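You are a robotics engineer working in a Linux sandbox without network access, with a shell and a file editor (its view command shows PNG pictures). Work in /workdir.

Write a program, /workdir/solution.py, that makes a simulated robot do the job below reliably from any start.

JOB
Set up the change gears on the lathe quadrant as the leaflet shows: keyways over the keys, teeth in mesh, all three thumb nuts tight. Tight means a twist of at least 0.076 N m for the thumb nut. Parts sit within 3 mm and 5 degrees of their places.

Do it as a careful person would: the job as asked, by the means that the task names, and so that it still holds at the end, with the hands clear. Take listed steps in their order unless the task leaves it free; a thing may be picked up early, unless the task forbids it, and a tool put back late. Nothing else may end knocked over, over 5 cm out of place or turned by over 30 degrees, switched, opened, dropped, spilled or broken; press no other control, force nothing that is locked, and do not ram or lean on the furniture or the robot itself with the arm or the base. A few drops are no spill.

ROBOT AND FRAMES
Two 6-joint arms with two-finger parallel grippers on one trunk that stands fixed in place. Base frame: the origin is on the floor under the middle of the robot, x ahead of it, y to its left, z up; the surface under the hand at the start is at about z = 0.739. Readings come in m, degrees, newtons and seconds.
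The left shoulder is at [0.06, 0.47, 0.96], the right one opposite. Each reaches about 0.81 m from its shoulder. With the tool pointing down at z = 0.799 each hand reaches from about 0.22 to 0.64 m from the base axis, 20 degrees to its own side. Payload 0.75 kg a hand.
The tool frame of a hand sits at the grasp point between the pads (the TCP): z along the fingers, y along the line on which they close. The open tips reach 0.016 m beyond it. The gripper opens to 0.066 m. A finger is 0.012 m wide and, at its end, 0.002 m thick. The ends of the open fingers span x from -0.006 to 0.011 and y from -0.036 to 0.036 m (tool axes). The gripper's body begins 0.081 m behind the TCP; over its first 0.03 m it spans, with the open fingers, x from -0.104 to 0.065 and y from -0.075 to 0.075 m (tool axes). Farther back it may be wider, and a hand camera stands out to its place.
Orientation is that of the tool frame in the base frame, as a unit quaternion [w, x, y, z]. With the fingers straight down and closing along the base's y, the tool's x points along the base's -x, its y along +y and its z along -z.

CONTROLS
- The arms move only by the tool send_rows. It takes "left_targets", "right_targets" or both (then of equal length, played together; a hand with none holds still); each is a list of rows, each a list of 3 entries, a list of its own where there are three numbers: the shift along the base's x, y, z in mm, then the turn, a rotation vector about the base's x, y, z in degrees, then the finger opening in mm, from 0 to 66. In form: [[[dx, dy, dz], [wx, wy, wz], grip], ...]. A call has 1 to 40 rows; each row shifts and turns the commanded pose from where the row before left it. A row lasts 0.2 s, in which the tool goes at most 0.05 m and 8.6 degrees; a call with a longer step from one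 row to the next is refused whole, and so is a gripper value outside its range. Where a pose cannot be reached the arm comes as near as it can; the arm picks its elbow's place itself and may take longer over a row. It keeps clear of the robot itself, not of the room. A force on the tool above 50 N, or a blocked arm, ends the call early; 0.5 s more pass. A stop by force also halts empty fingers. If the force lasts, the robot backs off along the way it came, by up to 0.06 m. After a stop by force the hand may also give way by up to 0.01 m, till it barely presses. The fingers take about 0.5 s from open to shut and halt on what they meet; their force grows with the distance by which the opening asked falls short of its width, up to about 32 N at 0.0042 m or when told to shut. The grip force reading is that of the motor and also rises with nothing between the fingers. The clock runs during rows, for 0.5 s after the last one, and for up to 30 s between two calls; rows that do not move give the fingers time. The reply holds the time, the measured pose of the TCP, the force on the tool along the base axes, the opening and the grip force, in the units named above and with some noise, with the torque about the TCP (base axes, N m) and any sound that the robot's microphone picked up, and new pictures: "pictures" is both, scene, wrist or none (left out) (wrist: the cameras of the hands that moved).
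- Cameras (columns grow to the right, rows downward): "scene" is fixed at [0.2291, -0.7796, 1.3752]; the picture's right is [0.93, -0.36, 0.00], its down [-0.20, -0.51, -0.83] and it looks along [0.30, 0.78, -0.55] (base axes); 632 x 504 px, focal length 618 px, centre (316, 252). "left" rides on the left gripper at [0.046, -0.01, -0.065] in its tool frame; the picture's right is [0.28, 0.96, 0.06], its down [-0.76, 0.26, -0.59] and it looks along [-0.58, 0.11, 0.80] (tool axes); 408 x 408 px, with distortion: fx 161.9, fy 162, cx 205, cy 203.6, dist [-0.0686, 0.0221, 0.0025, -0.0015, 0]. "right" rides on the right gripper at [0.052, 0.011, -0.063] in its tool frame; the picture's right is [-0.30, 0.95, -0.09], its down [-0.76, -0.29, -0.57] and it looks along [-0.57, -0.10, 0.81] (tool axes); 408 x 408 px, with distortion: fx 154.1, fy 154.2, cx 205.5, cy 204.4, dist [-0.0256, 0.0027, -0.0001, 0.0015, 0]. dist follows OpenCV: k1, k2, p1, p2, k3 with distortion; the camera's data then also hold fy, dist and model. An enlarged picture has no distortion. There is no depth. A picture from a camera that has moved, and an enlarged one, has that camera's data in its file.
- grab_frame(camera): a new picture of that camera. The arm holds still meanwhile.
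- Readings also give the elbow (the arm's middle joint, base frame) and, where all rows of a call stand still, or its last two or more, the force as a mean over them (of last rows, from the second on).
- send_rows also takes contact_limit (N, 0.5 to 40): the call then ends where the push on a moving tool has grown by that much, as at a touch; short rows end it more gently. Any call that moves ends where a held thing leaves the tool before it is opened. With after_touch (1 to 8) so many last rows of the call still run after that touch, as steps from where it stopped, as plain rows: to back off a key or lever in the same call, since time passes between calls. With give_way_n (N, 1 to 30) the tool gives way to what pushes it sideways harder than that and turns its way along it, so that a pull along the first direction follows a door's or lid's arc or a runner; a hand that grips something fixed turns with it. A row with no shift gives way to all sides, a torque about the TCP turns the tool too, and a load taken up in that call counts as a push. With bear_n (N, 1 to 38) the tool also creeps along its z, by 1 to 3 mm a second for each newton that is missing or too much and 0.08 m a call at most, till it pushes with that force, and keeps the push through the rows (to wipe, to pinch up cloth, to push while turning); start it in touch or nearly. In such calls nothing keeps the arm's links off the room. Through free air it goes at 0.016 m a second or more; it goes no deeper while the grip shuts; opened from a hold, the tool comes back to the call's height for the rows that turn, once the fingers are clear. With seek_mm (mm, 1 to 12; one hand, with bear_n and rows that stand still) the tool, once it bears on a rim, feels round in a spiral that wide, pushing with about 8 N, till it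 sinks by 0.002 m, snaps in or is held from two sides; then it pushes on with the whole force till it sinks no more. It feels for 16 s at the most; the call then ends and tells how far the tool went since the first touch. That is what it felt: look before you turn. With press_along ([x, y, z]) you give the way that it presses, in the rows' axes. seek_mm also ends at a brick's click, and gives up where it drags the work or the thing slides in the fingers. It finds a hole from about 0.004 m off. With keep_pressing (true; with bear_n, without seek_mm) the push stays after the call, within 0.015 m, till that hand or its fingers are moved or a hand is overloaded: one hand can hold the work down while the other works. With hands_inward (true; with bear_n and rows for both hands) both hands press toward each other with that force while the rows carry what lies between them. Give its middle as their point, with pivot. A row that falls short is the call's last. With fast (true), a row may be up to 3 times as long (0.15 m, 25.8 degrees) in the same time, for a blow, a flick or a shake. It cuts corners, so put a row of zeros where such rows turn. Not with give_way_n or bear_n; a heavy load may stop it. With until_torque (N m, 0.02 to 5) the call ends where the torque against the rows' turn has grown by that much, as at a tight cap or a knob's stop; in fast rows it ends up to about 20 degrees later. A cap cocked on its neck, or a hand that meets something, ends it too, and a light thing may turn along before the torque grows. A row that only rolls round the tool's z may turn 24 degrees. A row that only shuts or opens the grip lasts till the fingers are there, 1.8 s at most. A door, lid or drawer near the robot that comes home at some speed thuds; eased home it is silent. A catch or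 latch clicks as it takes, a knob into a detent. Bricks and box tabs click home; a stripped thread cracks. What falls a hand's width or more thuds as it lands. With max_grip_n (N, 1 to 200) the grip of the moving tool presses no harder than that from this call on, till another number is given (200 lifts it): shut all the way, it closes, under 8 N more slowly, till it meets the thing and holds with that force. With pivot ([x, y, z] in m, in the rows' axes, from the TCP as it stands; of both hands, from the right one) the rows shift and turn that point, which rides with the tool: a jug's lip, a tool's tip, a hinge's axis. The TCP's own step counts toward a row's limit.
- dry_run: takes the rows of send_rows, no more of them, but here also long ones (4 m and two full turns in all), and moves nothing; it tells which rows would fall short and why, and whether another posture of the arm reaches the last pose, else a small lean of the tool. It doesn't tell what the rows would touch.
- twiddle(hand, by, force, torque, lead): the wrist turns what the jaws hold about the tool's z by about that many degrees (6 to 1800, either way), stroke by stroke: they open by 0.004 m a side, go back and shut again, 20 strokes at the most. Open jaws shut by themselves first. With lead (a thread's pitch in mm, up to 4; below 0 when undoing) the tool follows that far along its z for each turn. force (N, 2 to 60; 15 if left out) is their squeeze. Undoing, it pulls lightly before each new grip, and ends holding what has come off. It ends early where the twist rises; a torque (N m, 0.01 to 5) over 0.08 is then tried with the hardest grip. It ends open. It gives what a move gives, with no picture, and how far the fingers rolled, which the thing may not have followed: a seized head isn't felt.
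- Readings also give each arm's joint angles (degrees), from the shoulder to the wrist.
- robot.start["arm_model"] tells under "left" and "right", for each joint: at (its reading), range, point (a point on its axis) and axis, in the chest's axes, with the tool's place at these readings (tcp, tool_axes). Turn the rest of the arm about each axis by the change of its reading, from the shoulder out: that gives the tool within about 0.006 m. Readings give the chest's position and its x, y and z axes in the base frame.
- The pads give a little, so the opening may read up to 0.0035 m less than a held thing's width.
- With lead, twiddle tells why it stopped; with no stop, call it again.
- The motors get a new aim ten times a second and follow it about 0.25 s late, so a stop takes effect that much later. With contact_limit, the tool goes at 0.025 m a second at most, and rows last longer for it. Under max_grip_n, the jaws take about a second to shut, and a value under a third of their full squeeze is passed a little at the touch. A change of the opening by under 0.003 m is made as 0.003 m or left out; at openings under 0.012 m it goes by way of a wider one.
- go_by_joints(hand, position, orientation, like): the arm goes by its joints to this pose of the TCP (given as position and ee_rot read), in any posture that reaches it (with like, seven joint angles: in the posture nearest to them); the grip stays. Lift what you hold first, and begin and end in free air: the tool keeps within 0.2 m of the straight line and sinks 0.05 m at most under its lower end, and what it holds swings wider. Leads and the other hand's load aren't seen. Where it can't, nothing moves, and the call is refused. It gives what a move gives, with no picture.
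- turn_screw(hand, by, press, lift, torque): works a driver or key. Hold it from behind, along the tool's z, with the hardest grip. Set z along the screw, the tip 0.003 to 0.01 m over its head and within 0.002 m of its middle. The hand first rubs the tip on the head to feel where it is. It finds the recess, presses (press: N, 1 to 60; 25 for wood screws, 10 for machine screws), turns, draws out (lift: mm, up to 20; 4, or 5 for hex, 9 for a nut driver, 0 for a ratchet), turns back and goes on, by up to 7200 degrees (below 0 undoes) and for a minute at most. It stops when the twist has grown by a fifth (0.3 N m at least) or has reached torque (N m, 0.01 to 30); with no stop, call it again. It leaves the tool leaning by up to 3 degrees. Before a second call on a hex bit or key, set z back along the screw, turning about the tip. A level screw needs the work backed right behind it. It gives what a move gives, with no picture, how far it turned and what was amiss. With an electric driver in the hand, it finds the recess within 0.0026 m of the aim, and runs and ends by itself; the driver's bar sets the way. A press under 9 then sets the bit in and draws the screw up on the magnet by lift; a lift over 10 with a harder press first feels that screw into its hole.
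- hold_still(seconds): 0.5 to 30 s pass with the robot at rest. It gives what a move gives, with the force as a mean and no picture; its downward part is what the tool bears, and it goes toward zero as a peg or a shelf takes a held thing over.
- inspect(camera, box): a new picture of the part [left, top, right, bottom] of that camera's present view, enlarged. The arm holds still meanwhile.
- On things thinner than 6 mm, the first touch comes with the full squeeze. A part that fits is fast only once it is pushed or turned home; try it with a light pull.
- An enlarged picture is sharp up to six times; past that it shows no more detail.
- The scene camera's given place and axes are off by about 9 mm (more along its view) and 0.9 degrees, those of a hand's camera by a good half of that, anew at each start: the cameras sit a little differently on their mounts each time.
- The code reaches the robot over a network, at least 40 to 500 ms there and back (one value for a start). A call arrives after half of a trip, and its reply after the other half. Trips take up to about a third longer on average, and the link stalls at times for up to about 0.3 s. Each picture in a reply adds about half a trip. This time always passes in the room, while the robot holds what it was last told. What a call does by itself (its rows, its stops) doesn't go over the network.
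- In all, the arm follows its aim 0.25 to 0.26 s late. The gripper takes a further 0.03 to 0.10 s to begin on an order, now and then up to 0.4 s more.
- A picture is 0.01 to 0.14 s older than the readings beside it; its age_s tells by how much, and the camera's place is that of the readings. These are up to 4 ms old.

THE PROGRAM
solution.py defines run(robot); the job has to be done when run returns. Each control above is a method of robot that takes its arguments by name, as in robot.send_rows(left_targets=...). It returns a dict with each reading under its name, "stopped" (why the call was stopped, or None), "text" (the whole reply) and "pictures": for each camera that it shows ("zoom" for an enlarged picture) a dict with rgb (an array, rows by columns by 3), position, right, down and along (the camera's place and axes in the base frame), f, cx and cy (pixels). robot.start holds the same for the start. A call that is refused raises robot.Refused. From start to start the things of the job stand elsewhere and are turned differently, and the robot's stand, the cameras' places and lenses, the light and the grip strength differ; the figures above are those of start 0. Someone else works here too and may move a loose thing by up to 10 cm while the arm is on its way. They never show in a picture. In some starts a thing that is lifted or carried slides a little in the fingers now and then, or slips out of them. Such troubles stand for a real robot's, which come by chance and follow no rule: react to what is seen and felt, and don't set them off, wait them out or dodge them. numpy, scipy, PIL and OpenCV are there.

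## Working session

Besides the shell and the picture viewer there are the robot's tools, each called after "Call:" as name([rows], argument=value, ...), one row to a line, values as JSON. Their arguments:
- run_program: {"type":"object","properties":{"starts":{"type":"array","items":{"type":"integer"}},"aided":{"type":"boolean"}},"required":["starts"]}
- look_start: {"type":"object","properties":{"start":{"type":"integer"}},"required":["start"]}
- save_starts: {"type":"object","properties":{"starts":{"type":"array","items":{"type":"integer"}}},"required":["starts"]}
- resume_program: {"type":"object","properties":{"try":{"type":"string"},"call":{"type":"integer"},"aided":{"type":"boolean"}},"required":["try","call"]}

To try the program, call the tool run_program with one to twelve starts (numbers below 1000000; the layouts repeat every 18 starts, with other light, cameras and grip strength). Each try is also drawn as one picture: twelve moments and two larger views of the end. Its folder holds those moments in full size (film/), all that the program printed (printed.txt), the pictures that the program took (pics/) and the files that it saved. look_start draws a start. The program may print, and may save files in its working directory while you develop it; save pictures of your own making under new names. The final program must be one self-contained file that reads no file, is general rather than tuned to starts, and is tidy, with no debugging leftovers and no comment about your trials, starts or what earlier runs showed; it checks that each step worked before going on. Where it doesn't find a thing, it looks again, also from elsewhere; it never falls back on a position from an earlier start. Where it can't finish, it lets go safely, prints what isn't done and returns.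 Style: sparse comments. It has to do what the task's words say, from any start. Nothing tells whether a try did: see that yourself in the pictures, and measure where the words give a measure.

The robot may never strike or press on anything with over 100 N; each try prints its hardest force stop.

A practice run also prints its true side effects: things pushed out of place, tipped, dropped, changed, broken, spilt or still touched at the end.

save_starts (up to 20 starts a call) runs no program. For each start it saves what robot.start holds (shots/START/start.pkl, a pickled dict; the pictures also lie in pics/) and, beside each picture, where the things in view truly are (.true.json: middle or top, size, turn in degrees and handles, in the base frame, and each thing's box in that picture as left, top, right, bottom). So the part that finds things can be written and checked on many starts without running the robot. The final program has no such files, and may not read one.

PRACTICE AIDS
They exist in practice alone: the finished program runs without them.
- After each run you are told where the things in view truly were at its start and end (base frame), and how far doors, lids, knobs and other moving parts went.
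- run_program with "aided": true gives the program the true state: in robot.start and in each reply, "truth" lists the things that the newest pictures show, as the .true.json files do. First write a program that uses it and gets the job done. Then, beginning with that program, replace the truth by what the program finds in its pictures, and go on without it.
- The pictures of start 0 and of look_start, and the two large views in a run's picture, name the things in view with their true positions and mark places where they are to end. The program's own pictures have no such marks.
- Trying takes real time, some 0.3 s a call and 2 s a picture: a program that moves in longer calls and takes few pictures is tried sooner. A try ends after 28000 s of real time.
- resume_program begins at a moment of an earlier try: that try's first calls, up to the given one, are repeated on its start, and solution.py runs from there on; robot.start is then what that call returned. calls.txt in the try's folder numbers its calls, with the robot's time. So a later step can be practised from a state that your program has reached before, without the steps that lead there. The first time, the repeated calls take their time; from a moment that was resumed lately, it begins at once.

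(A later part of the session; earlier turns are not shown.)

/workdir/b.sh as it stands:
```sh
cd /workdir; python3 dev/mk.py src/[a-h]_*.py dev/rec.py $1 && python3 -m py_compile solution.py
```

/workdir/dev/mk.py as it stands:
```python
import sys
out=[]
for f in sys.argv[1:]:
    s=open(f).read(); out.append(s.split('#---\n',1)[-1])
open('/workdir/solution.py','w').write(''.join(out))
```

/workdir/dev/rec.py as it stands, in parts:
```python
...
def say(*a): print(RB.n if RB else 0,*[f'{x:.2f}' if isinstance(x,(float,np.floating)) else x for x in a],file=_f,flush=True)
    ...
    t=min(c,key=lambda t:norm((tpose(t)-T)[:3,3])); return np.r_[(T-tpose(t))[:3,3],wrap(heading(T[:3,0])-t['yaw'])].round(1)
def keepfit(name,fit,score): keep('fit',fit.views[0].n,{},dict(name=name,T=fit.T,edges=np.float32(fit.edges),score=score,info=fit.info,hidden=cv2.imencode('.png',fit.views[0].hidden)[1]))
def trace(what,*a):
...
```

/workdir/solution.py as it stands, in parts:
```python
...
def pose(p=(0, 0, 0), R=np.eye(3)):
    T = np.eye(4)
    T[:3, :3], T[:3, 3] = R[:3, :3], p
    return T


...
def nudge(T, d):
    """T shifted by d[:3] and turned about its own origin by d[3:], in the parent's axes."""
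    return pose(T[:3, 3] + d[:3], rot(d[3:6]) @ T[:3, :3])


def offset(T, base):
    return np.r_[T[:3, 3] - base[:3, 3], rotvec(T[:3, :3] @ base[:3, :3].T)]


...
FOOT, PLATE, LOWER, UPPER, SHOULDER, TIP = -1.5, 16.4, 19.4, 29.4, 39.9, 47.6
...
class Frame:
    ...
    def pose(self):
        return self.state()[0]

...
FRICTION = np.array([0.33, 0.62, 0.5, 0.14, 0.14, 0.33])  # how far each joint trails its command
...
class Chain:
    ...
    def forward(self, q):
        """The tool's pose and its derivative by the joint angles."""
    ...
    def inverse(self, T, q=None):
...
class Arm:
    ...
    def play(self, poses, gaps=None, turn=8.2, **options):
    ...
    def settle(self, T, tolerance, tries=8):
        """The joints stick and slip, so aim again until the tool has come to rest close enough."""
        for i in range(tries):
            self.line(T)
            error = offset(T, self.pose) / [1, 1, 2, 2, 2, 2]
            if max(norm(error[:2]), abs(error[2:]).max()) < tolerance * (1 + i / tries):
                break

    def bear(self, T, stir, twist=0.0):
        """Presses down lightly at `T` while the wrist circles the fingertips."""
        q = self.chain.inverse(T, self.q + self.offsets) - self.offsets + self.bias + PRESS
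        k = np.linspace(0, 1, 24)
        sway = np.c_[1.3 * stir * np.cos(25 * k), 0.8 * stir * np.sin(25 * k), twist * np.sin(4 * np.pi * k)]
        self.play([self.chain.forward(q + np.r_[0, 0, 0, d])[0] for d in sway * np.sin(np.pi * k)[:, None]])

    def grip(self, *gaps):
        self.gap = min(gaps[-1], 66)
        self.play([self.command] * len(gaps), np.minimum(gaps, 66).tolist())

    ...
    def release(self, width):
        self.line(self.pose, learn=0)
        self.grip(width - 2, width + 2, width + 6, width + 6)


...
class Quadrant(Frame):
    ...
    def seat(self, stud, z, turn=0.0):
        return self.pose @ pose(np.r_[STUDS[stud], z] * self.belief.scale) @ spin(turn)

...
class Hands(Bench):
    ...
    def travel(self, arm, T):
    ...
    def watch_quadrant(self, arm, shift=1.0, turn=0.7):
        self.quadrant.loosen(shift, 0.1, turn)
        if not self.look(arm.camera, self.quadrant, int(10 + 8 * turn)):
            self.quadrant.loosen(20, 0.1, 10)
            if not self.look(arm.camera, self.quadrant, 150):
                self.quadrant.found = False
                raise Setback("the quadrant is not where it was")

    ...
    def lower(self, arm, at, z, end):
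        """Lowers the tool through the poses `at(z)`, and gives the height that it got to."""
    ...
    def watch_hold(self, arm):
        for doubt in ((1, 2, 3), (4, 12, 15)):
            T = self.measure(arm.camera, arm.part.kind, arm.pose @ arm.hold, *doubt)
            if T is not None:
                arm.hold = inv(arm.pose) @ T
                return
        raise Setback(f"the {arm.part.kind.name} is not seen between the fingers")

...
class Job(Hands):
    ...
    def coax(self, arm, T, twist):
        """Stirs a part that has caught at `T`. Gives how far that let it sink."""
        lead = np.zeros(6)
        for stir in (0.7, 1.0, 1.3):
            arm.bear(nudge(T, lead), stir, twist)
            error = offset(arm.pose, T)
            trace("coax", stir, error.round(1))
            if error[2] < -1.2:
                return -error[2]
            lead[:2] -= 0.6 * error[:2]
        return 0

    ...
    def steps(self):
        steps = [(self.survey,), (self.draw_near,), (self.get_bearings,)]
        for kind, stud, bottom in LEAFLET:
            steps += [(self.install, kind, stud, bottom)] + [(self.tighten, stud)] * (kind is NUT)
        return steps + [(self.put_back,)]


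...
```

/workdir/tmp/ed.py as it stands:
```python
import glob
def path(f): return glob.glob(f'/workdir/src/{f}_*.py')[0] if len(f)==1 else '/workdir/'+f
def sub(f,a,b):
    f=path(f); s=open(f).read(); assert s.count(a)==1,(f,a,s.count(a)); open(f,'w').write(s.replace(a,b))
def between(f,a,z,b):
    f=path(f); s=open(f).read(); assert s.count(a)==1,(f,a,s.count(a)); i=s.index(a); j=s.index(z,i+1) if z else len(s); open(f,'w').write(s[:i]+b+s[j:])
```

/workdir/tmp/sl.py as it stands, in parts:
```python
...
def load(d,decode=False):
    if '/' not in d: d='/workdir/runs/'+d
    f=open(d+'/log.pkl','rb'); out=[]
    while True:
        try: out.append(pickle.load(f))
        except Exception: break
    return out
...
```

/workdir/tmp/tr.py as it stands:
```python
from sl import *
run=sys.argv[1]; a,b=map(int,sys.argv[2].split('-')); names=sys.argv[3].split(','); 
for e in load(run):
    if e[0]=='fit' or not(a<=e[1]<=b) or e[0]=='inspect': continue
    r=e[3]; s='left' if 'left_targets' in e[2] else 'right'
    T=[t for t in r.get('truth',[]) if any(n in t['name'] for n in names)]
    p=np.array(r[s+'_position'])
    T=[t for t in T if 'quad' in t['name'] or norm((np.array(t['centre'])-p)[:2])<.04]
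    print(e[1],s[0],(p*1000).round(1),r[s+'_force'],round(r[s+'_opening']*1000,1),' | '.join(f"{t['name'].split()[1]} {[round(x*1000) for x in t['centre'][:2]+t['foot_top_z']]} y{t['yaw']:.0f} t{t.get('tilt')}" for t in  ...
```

```bash
cd /workdir/tmp; sed -i 's/{t\[.name.\].split()\[1\]} /{t["name"].split()[1][:2]}/' tr.py; python3 - <<'E'
from sl import *
import subprocess
for run,a,b,nm in(('028_start2',296,480,'iron'),('028_start2',495,740,'steel'),('028_start6',280,505,'iron')):
    print(run,nm)
    lines={int(l.split()[0]):l for l in open(f'../runs/{run}/out.txt') if ' measure ' in l}
    for e in load(run):
        if e[0]=='inspect' and a<=e[1]<=b and e[1] in lines:
            T=e[3]['truth']; g=[t for t in T if nm in t['name']][0]
            bs=[t for t in T if 'bush' in t['name'] and norm(np.subtract(t['centre'],g['centre'])[:2])<.01]
            l=lines[e[1]]; inn=l[l.index('inn')+5:l.index('] err')].split()
            print(' ',e[1],'inn',' '.join(inn[3:]),'| span',round(1000*np.ptp(g['foot_top_z'])),'t',g['tilt'],'z',round(g['centre'][2]*1000),*[('bush',round(t['foot_top_z'][0]*1000),t['tilt'],g['yaw']-t['yaw']) for t in bs])
print(g)
E
```

```text
028_start2 iron
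  307 inn 0.1 -0.3 -0.5 | span 12 t 1 z 826
  310 inn -0.5 0.6 1.9 | span 12 t 1 z 796 ('bush', 758, 0, 2.0)
  337 inn -2.9 2.1 0.1 | span 16 t 3 z 784 ('bush', 760, 0, 1.0)
  351 inn -2.5 1.8 0. | span 15 t 3 z 786 ('bush', 762, 0, 1.0)
  362 inn -2.3 1.7 -0. | span 15 t 3 z 785 ('bush', 761, 0, 1.0)
  378 inn -2.3 1.8 0. | span 14 t 3 z 786 ('bush', 763, 0, 1.0)
  392 inn -2.9 2. 0.1 | span 15 t 3 z 784 ('bush', 761, 0, 1.0)
  407 inn -2.6 1.8 -0. | span 15 t 3 z 786 ('bush', 763, 0, 1.0)
  416 inn -2.6 2. -0. | span 15 t 3 z 787 ('bush', 764, 0, 1.0)
  454 inn -0.3 0. -0. | span 12 t 1 z 826 ('bush', 813, 1, 0.0)
  457 inn -0. 0.1 0. | span 11 t 0 z 803 ('bush', 790, 1, -1.0)
028_start2 steel
  505 inn 0. 0.2 -0.1 | span 12 t 2 z 820
  509 inn -0. -0. -0.1 | span 11 t 1 z 811 ('bush', 758, 0, 1.0)
  530 inn 1.6 0.7 -0.1 | span 12 t 2 z 784 ('bush', 760, 0, 0.0)
  543 inn 0.1 0.3 -0.1 | span 11 t 0 z 784 ('bush', 760, 0, 0.0)
  554 inn 0.2 0.2 -0. | span 11 t 1 z 784 ('bush', 761, 0, 0.0)
  566 inn 0.1 0.1 -0.1 | span 11 t 0 z 786 ('bush', 763, 0, 0.0)
  577 inn -0.1 0.2 0. | span 11 t 0 z 784 ('bush', 761, 0, 1.0)
  587 inn -0. 0.1 -0. | span 11 t 0 z 783 ('bush', 760, 0, 1.0)
  597 inn 0.2 0.2 -0. | span 11 t 0 z 784 ('bush', 761, 0, 1.0)
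  636 inn 0. 0.3 0.3 | span 11 t 0 z 825 ('bush', 811, 0, 1.0)
  639 inn -0.2 -0.2 0. | span 11 t 0 z 800 ('bush', 786, 0, 0.0)
  658 inn 0.1 0.2 -0.1 | span 11 t 0 z 773 ('bush', 759, 0, 1.0)
  671 inn -0.4 0. -0.1 | span 10 t 0 z 774 ('bush', 760, 0, 1.0)
  682 inn -0.4 -0.1 0.1 | span 11 t 0 z 775 ('bush', 761, 0, 1.0)
  693 inn -0.2 -0.1 -0. | span 10 t 0 z 775 ('bush', 761, 0, 1.0)
  703 inn -0.3 0. -0.1 | span 11 t 0 z 774 ('bush', 760, 0, 1.0)
  714 inn -0.2 -0. -0.1 | span 11 t 0 z 775 ('bush', 762, 0, 1.0)
  724 inn -0.3 0. -0. | span 10 t 0 z 775 ('bush', 761, 0, 1.0)
028_start6 iron
  289 inn -0.1 0.3 0.2 | span 12 t 2 z 833
  293 inn 0. -0.1 -0.1 | span 10 t 0 z 813 ('bush', 766, 0, 0.0)
  308 inn 2.1 -0.2 -0.2 | span 11 t 2 z 788 ('bush', 767, 0, 1.0)
  320 inn -1.6 0.3 -0. | span 11 t 1 z 788 ('bush', 767, 1, 2.0)
  331 inn -1.5 0.5 -0.1 | span 12 t 2 z 789 ('bush', 769, 0, 2.0)
  343 inn -2. 0.3 -0.1 | span 12 t 2 z 787 ('bush', 766, 0, 1.0)
  353 inn -1.8 0.4 0.1 | span 12 t 2 z 786 ('bush', 766, 0, 2.0)
  363 inn -1.3 0.3 0.1 | span 12 t 2 z 790 ('bush', 771, 0, 1.0)
  373 inn -0.3 0.6 -0. | span 12 t 2 z 788 ('bush', 769, 0, 0.0)
  412 inn -0.4 -1.4 -0.2 | span 10 t 1 z 841 ('bush', 822, 0, 1.0)
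  415 inn 2.7 0.2 0. | span 11 t 2 z 813 ('bush', 794, 4, 0.0)
  432 inn -0.3 -0.1 0.8 | span 9 t 0 z 784 ('bush', 766, 0, 1.0)
  441 inn -0.7 0. -0.1 | span 10 t 1 z 784 ('bush', 766, 0, 1.0)
  452 inn -0.7 0. -0.1 | span 10 t 1 z 785 ('bush', 767, 0, 1.0)
  463 inn -0.7 -0.2 -0. | span 10 t 1 z 783 ('bush', 766, 0, 2.0)
  475 inn -1.1 0.1 0.1 | span 10 t 1 z 783 ('bush', 766, 0, 1.0)
  488 inn -0.6 -0.3 0.1 | span 10 t 0 z 783 ('bush', 766, 0, 1.0)
  498 inn -0.4 -0. 0. | span 10 t 0 z 783 ('bush', 766, 0, 1.0)
{'name': 'large iron gear', 'centre': [0.316, 0.001, 0.783], 'size': [0.053, 0.053, 0.009], 'yaw': -87.0, 'tilt': 0, 'foot_top_z': [0.778, 0.788]}
```

```bash
cd /workdir; python3 - <<'E'
import sys; sys.path.insert(0,'tmp')
from ed import *
between('e','    def bear(','    def grip(','''    def bear(self, T, force, stir, twist=0.0):
        """Presses down at `T` with about that force while the wrist circles the fingertips."""
        q = self.chain.inverse(T, self.q + self.offsets)
        torques = -force * np.degrees(self.chain.forward(q)[1][2]) / 1000
        q = q - self.offsets + self.bias + torques / STIFFNESS + FRICTION * np.clip(torques / 2, -1, 1) ** 3
        k = np.linspace(0, 1, 24 if stir else 4)
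        sway = np.c_[1.3 * stir * np.cos(25 * k), 0.8 * stir * np.sin(25 * k), twist * np.sin(4 * np.pi * k)]
        self.play([self.chain.forward(q + np.r_[0, 0, 0, d])[0] for d in sway * np.sin(np.pi * k)[:, None]])

''')
between('e','PRESS = ','DOWN = ','STIFFNESS = np.array([0.75, 4.6, 4.0, 0.17, 0.65, 0.18])  # N m a degree\n')
sub('h','arm.bear(nudge(T, lead), stir, twist)','arm.bear(nudge(T, lead), 4, stir, twist)')
sub('dev/rec.py','def keepfit(','''def tshow(arm):
    r=RB.last; s=arm.side; p=arm.pose[:3,3]/1000
    T=[t for t in r.get('truth',[]) if 'foot_top_z' in t and 'quad' not in t['name'] and norm((np.array(t['centre'])-p)[:2])<.02]
    return f"F{r.get(s+'_force',[0,0,0])[2]:.0f} "+'|'.join(f"{t['name'].split()[1][:3]} {round(t['centre'][0]*1000)},{round(t['centre'][1]*1000)} {round(t['foot_top_z'][0]*1000)}-{round(t['foot_top_z'][1]*1000)} y{t['yaw']:.0f} t{t.get('tilt')}" for t in T)
def keepfit(''')
E
cat > dev/s1.py <<'E'
#---
def SCRIPT(job):
    _,kind,stud,bottom=job.steps()[STEP]; arm=[a for a in job.arms if a.part][0]
    at=lambda z: job.quadrant.seat(stud,z,job.keys[stud])@inv(arm.hold)
    job.travel(arm,at(TIP+12)); job.watch_hold(arm); job.watch_quadrant(arm)
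    z=TIP+3; arm.settle(at(z),.6,4); z=job.lower(arm,at,z,SHOULDER+3); arm.settle(at(SHOULDER+2),.5,4); z=SHOULDER+1
    say('above',offset(arm.pose,at(z)).round(1),tshow(arm))
    for f,st in [(2,.7),(3,.7),(5,0),(7,0),(9,0),(11,0),(13,0),(15,0),(17,0),(19,0),(22,0),(25,0),(28,0),(32,0)]:
        arm.bear(at(z),f,st); e=offset(arm.pose,at(z)); z+=e[2]; say('bear',f,z,e.round(1),tshow(arm))
    arm.bear(at(z),0,0); say('relax',offset(arm.pose,at(z)).round(1),tshow(arm))
    job.watch_hold(arm); arm.release(arm.opening+1); say('rel',tshow(arm))
E
cat > r.sh <<'E'
# r.sh RUN CALL [script] : build a solution that resumes from a checkpoint
cd /workdir; sh b.sh $3; echo "RESUME=('$1',$2)" >> solution.py; [ -n "$4" ] && echo "$4" >> solution.py; true
E
sh r.sh 028_start2 307 dev/s1.py
```

```text
(no output)
```

Call:
resume_program(try="028_start2", call=307, aided=true)

```text
start 2: the program ran to its end; ended at 591 s after 33 calls; force stops 0; side effects: none; picture: runs/029_start2/film.png
truly, at the start (base frame, m): lathe quadrant middle [0.555, 0.04, 0.764], turned -82.0 degrees; keyed bush middle [0.48, 0.45, 0.762], turned -2.0 degrees; keyed bush middle [0.608, 0.499, 0.751], turned -20.0 degrees; keyed bush middle [0.444, 0.3, 0.762], turned -52.0 degrees; small steel gear middle [0.615, 0.409, 0.762], turned 41.0 degrees; large iron gear middle [0.649, -0.223, 0.762], turned -72.0 degrees; small brass gear middle [0.624, -0.134, 0.762], turned -156.0 degrees; large fibre gear middle [0.606, 0.317, 0.762], turned -90.0 degrees; gear spacer middle [0.537, 0.37, 0.762], turned 175.0 degrees; gear spacer middle [0.565, -0.198, 0.762], turned -164.0 degrees; thumb nut middle [0.468, -0.148, 0.757], turned -142.0 degrees; thumb nut middle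 [0.635, -0.343, 0.746], turned -58.0 degrees; thumb nut middle [0.503, -0.287, 0.757], turned -172.0 degrees
truly, at the end (base frame, m): lathe quadrant middle [0.297, -0.036, 0.764], turned -86.0 degrees; keyed bush middle [0.309, 0.0, 0.77], turned -87.0 degrees; keyed bush middle [0.29, -0.045, 0.77], turned -88.0 degrees; keyed bush middle [0.289, 0.044, 0.77], turned -86.0 degrees; small steel gear middle [0.615, 0.409, 0.762], turned 41.0 degrees; large iron gear middle [0.309, -0.001, 0.771], turned -86.0 degrees; small brass gear middle [0.62, -0.136, 0.762], turned -157.0 degrees; large fibre gear middle [0.606, 0.317, 0.762], turned -90.0 degrees; gear spacer middle [0.537, 0.37, 0.762], turned 175.0 degrees; gear spacer middle [0.56, -0.199, 0.762], turned -165.0 degrees; thumb nut middle [0.463, -0.147, 0.757], turned -143.0 degrees; thumb nut middle [0.635, -0.343, 0.746], turned -58.0 degrees; thumb nut middle [0.496, -0.287, 0.757], turned -173.0 degrees; gear parts board middle [0.569, -0.197, 0.75], turned -75.0 degrees; gear parts board middle [0.546, 0.369, 0.75], turned -95.0 degrees
truly, parts that move: brown postal box left front ear turns from 90 (shut) to 0 (open) degrees: 0 at the start, 0 to 0 on the way, 0 at the end; brown postal box left side turns from 90 (shut) to 0 (open) degrees: 0 at the start, 0 to 0 on the way, 0 at the end; brown postal box left back ear turns from 90 (shut) to 0 (open) degrees: 0 at the start, 0 to 0 on the way, 0 at the end
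```

```bash
cd /workdir; tmp/o 029_start2 | cut -c1-200
```

```text
310 measure right iron gear 0.68 seen 0.96 inn [-0.5 -0.2 -2.6 -0.3 0.7 1.8] err [-1.7 -4.2 -1.7 -0.1]
311 look right quadrant 0.71 seen 0.37 inn [0.1 -0.6 -0.4 -0.1 0. -0.1] err [-1.2 -4.4 -1.8 -0.4]
316 lower 47.10 [1.1 0.8 -1.1 0.4 -0.2 0.3]
317 lower 43.60 [1.5 0.9 2.4 0.5 -0.2 -0.2]
318 lower 42.90 [1.6 0.8 2.5 0.4 -0.2 -0.2]
322 above [-0.2 -1.7 0.5 -0.3 0.2 -0.1] F-3 bus 310,1 758-782 y-86 t0|iro 310,-1 783-793 y-86 t0
323 bear 2 41.17 [1.9 0.6 0.3 0.3 -0.4 0.2] F1 bus 310,1 758-782 y-87 t0|iro 312,2 782-793 y-86 t0
324 bear 3 40.42 [0.3 -0.7 -0.8 -0.2 -0.1 0.2] F2 bus 310,1 758-782 y-88 t0|iro 310,0 782-793 y-86 t0
325 bear 5 39.75 [-0. -0.6 -0.7 -0.2 -0.1 0.2] F5 bus 310,1 758-782 y-88 t0|iro 310,0 781-792 y-86 t0
326 bear 7 38.06 [-0.3 -1.2 -1.7 -0. -0.2 0.2] F7 bus 310,0 758-782 y-88 t0|iro 310,0 779-790 y-86 t0
327 bear 9 38.02 [-0.3 -1.2 -0. 0.1 -0.1 0.1] F11 bus 310,0 758-782 y-88 t0|iro 310,0 779-790 y-86 t0
328 bear 11 36.62 [-0.3 -1.2 -1.4 0.1 -0.1 0.1] F10 bus 310,0 758-782 y-88 t0|iro 310,0 778-788 y-86 t0
329 bear 13 35.88 [-0.5 -1.2 -0.7 0.1 -0.1 0.1] F13 bus 310,0 758-782 y-87 t0|iro 310,0 777-788 y-86 t0
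330 bear 15 34.81 [-0.5 -1.2 -1.1 0.2 -0.2 0.1] F16 bus 310,0 758-782 y-87 t0|iro 310,0 776-787 y-86 t0
331 bear 17 33.76 [-0.4 -1.4 -1.1 0.2 -0.2 0.1] F18 bus 310,0 758-782 y-87 t0|iro 310,0 775-786 y-86 t0
332 bear 19 33.81 [-0.4 -1.4 0. 0.2 -0.2 0.1] F19 bus 310,0 758-782 y-87 t0|iro 310,0 775-786 y-86 t0
333 bear 22 33.71 [-0.4 -1.4 -0.1 0.2 -0.2 0.1] F21 bus 310,0 758-782 y-87 t0|iro 310,0 775-786 y-86 t0
334 bear 25 33.31 [-0.4 -1.4 -0.4 0.2 -0.2 0.1] F23 bus 310,0 758-782 y-87 t0|iro 310,0 775-785 y-86 t0
335 bear 28 30.62 [-0.6 -1.3 -2.7 0.1 -0.1 0. ] F24 bus 310,0 758-782 y-87 t0|iro 310,0 772-783 y-86 t0
336 bear 32 24.87 [-1.3 -2.5 -5.8 -0.2 0. 0. ] F23 bus 309,-1 758-782 y-87 t0|iro 309,-1 766-777 y-86 t0
337 relax [-1.2 -1.9 1.9 -0.2 0. 0.1] F-0 bus 309,0 759-784 y-87 t0|iro 309,-1 767-778 y-86 t0
338 measure right iron gear 0.76 seen 0.96 inn [0.4 0.2 -0.4 -0.1 0.1 0. ] err [-0.5 -4.1 -2. -0.2]
340 rel F-2 bus 309,0 758-782 y-87 t0|iro 309,-1 766-777 y-86 t0
340 DONE
340 time 95.53
```

```bash
cd /workdir && ls src dev tmp | head -100 && wc -l src/*
```

```text
dev:
an1.py
an2.py
an3.py
base0.py
c_arm_old.py
fit0.py
fit1.py
fitf.py
fitp.py
fitq.py
kin.py
mk.py
p0.py
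p1.py
rec.py
s1.py
x1.py
x2.py
x3.py
x4.py
x5.py
x6.py
x7.py
x_base.py
y1.py
y2.py

src:
a_geom.py
b_vision.py
c_shapes.py
d_belief.py
e_arm.py
f_bench.py
g_hands.py
h_job.py

tmp:
a.png
b.png
d007.pkl
ed.py
fing.pkl
j24.pkl
ld.py
leaf.png
leaf.py
mont.py
o
plot.py
ps.txt
qposes.pkl
s1.py
sf.py
sl.py
stats.py
stats2.py
t1.py
t2.py
t3.py
t4.py
t5.py
t6.py
t7.py
t8.py
tr.py
   79 src/a_geom.py
  168 src/b_vision.py
  166 src/c_shapes.py
  140 src/d_belief.py
  186 src/e_arm.py
  284 src/f_bench.py
  286 src/g_hands.py
  223 src/h_job.py
 1532 total
```

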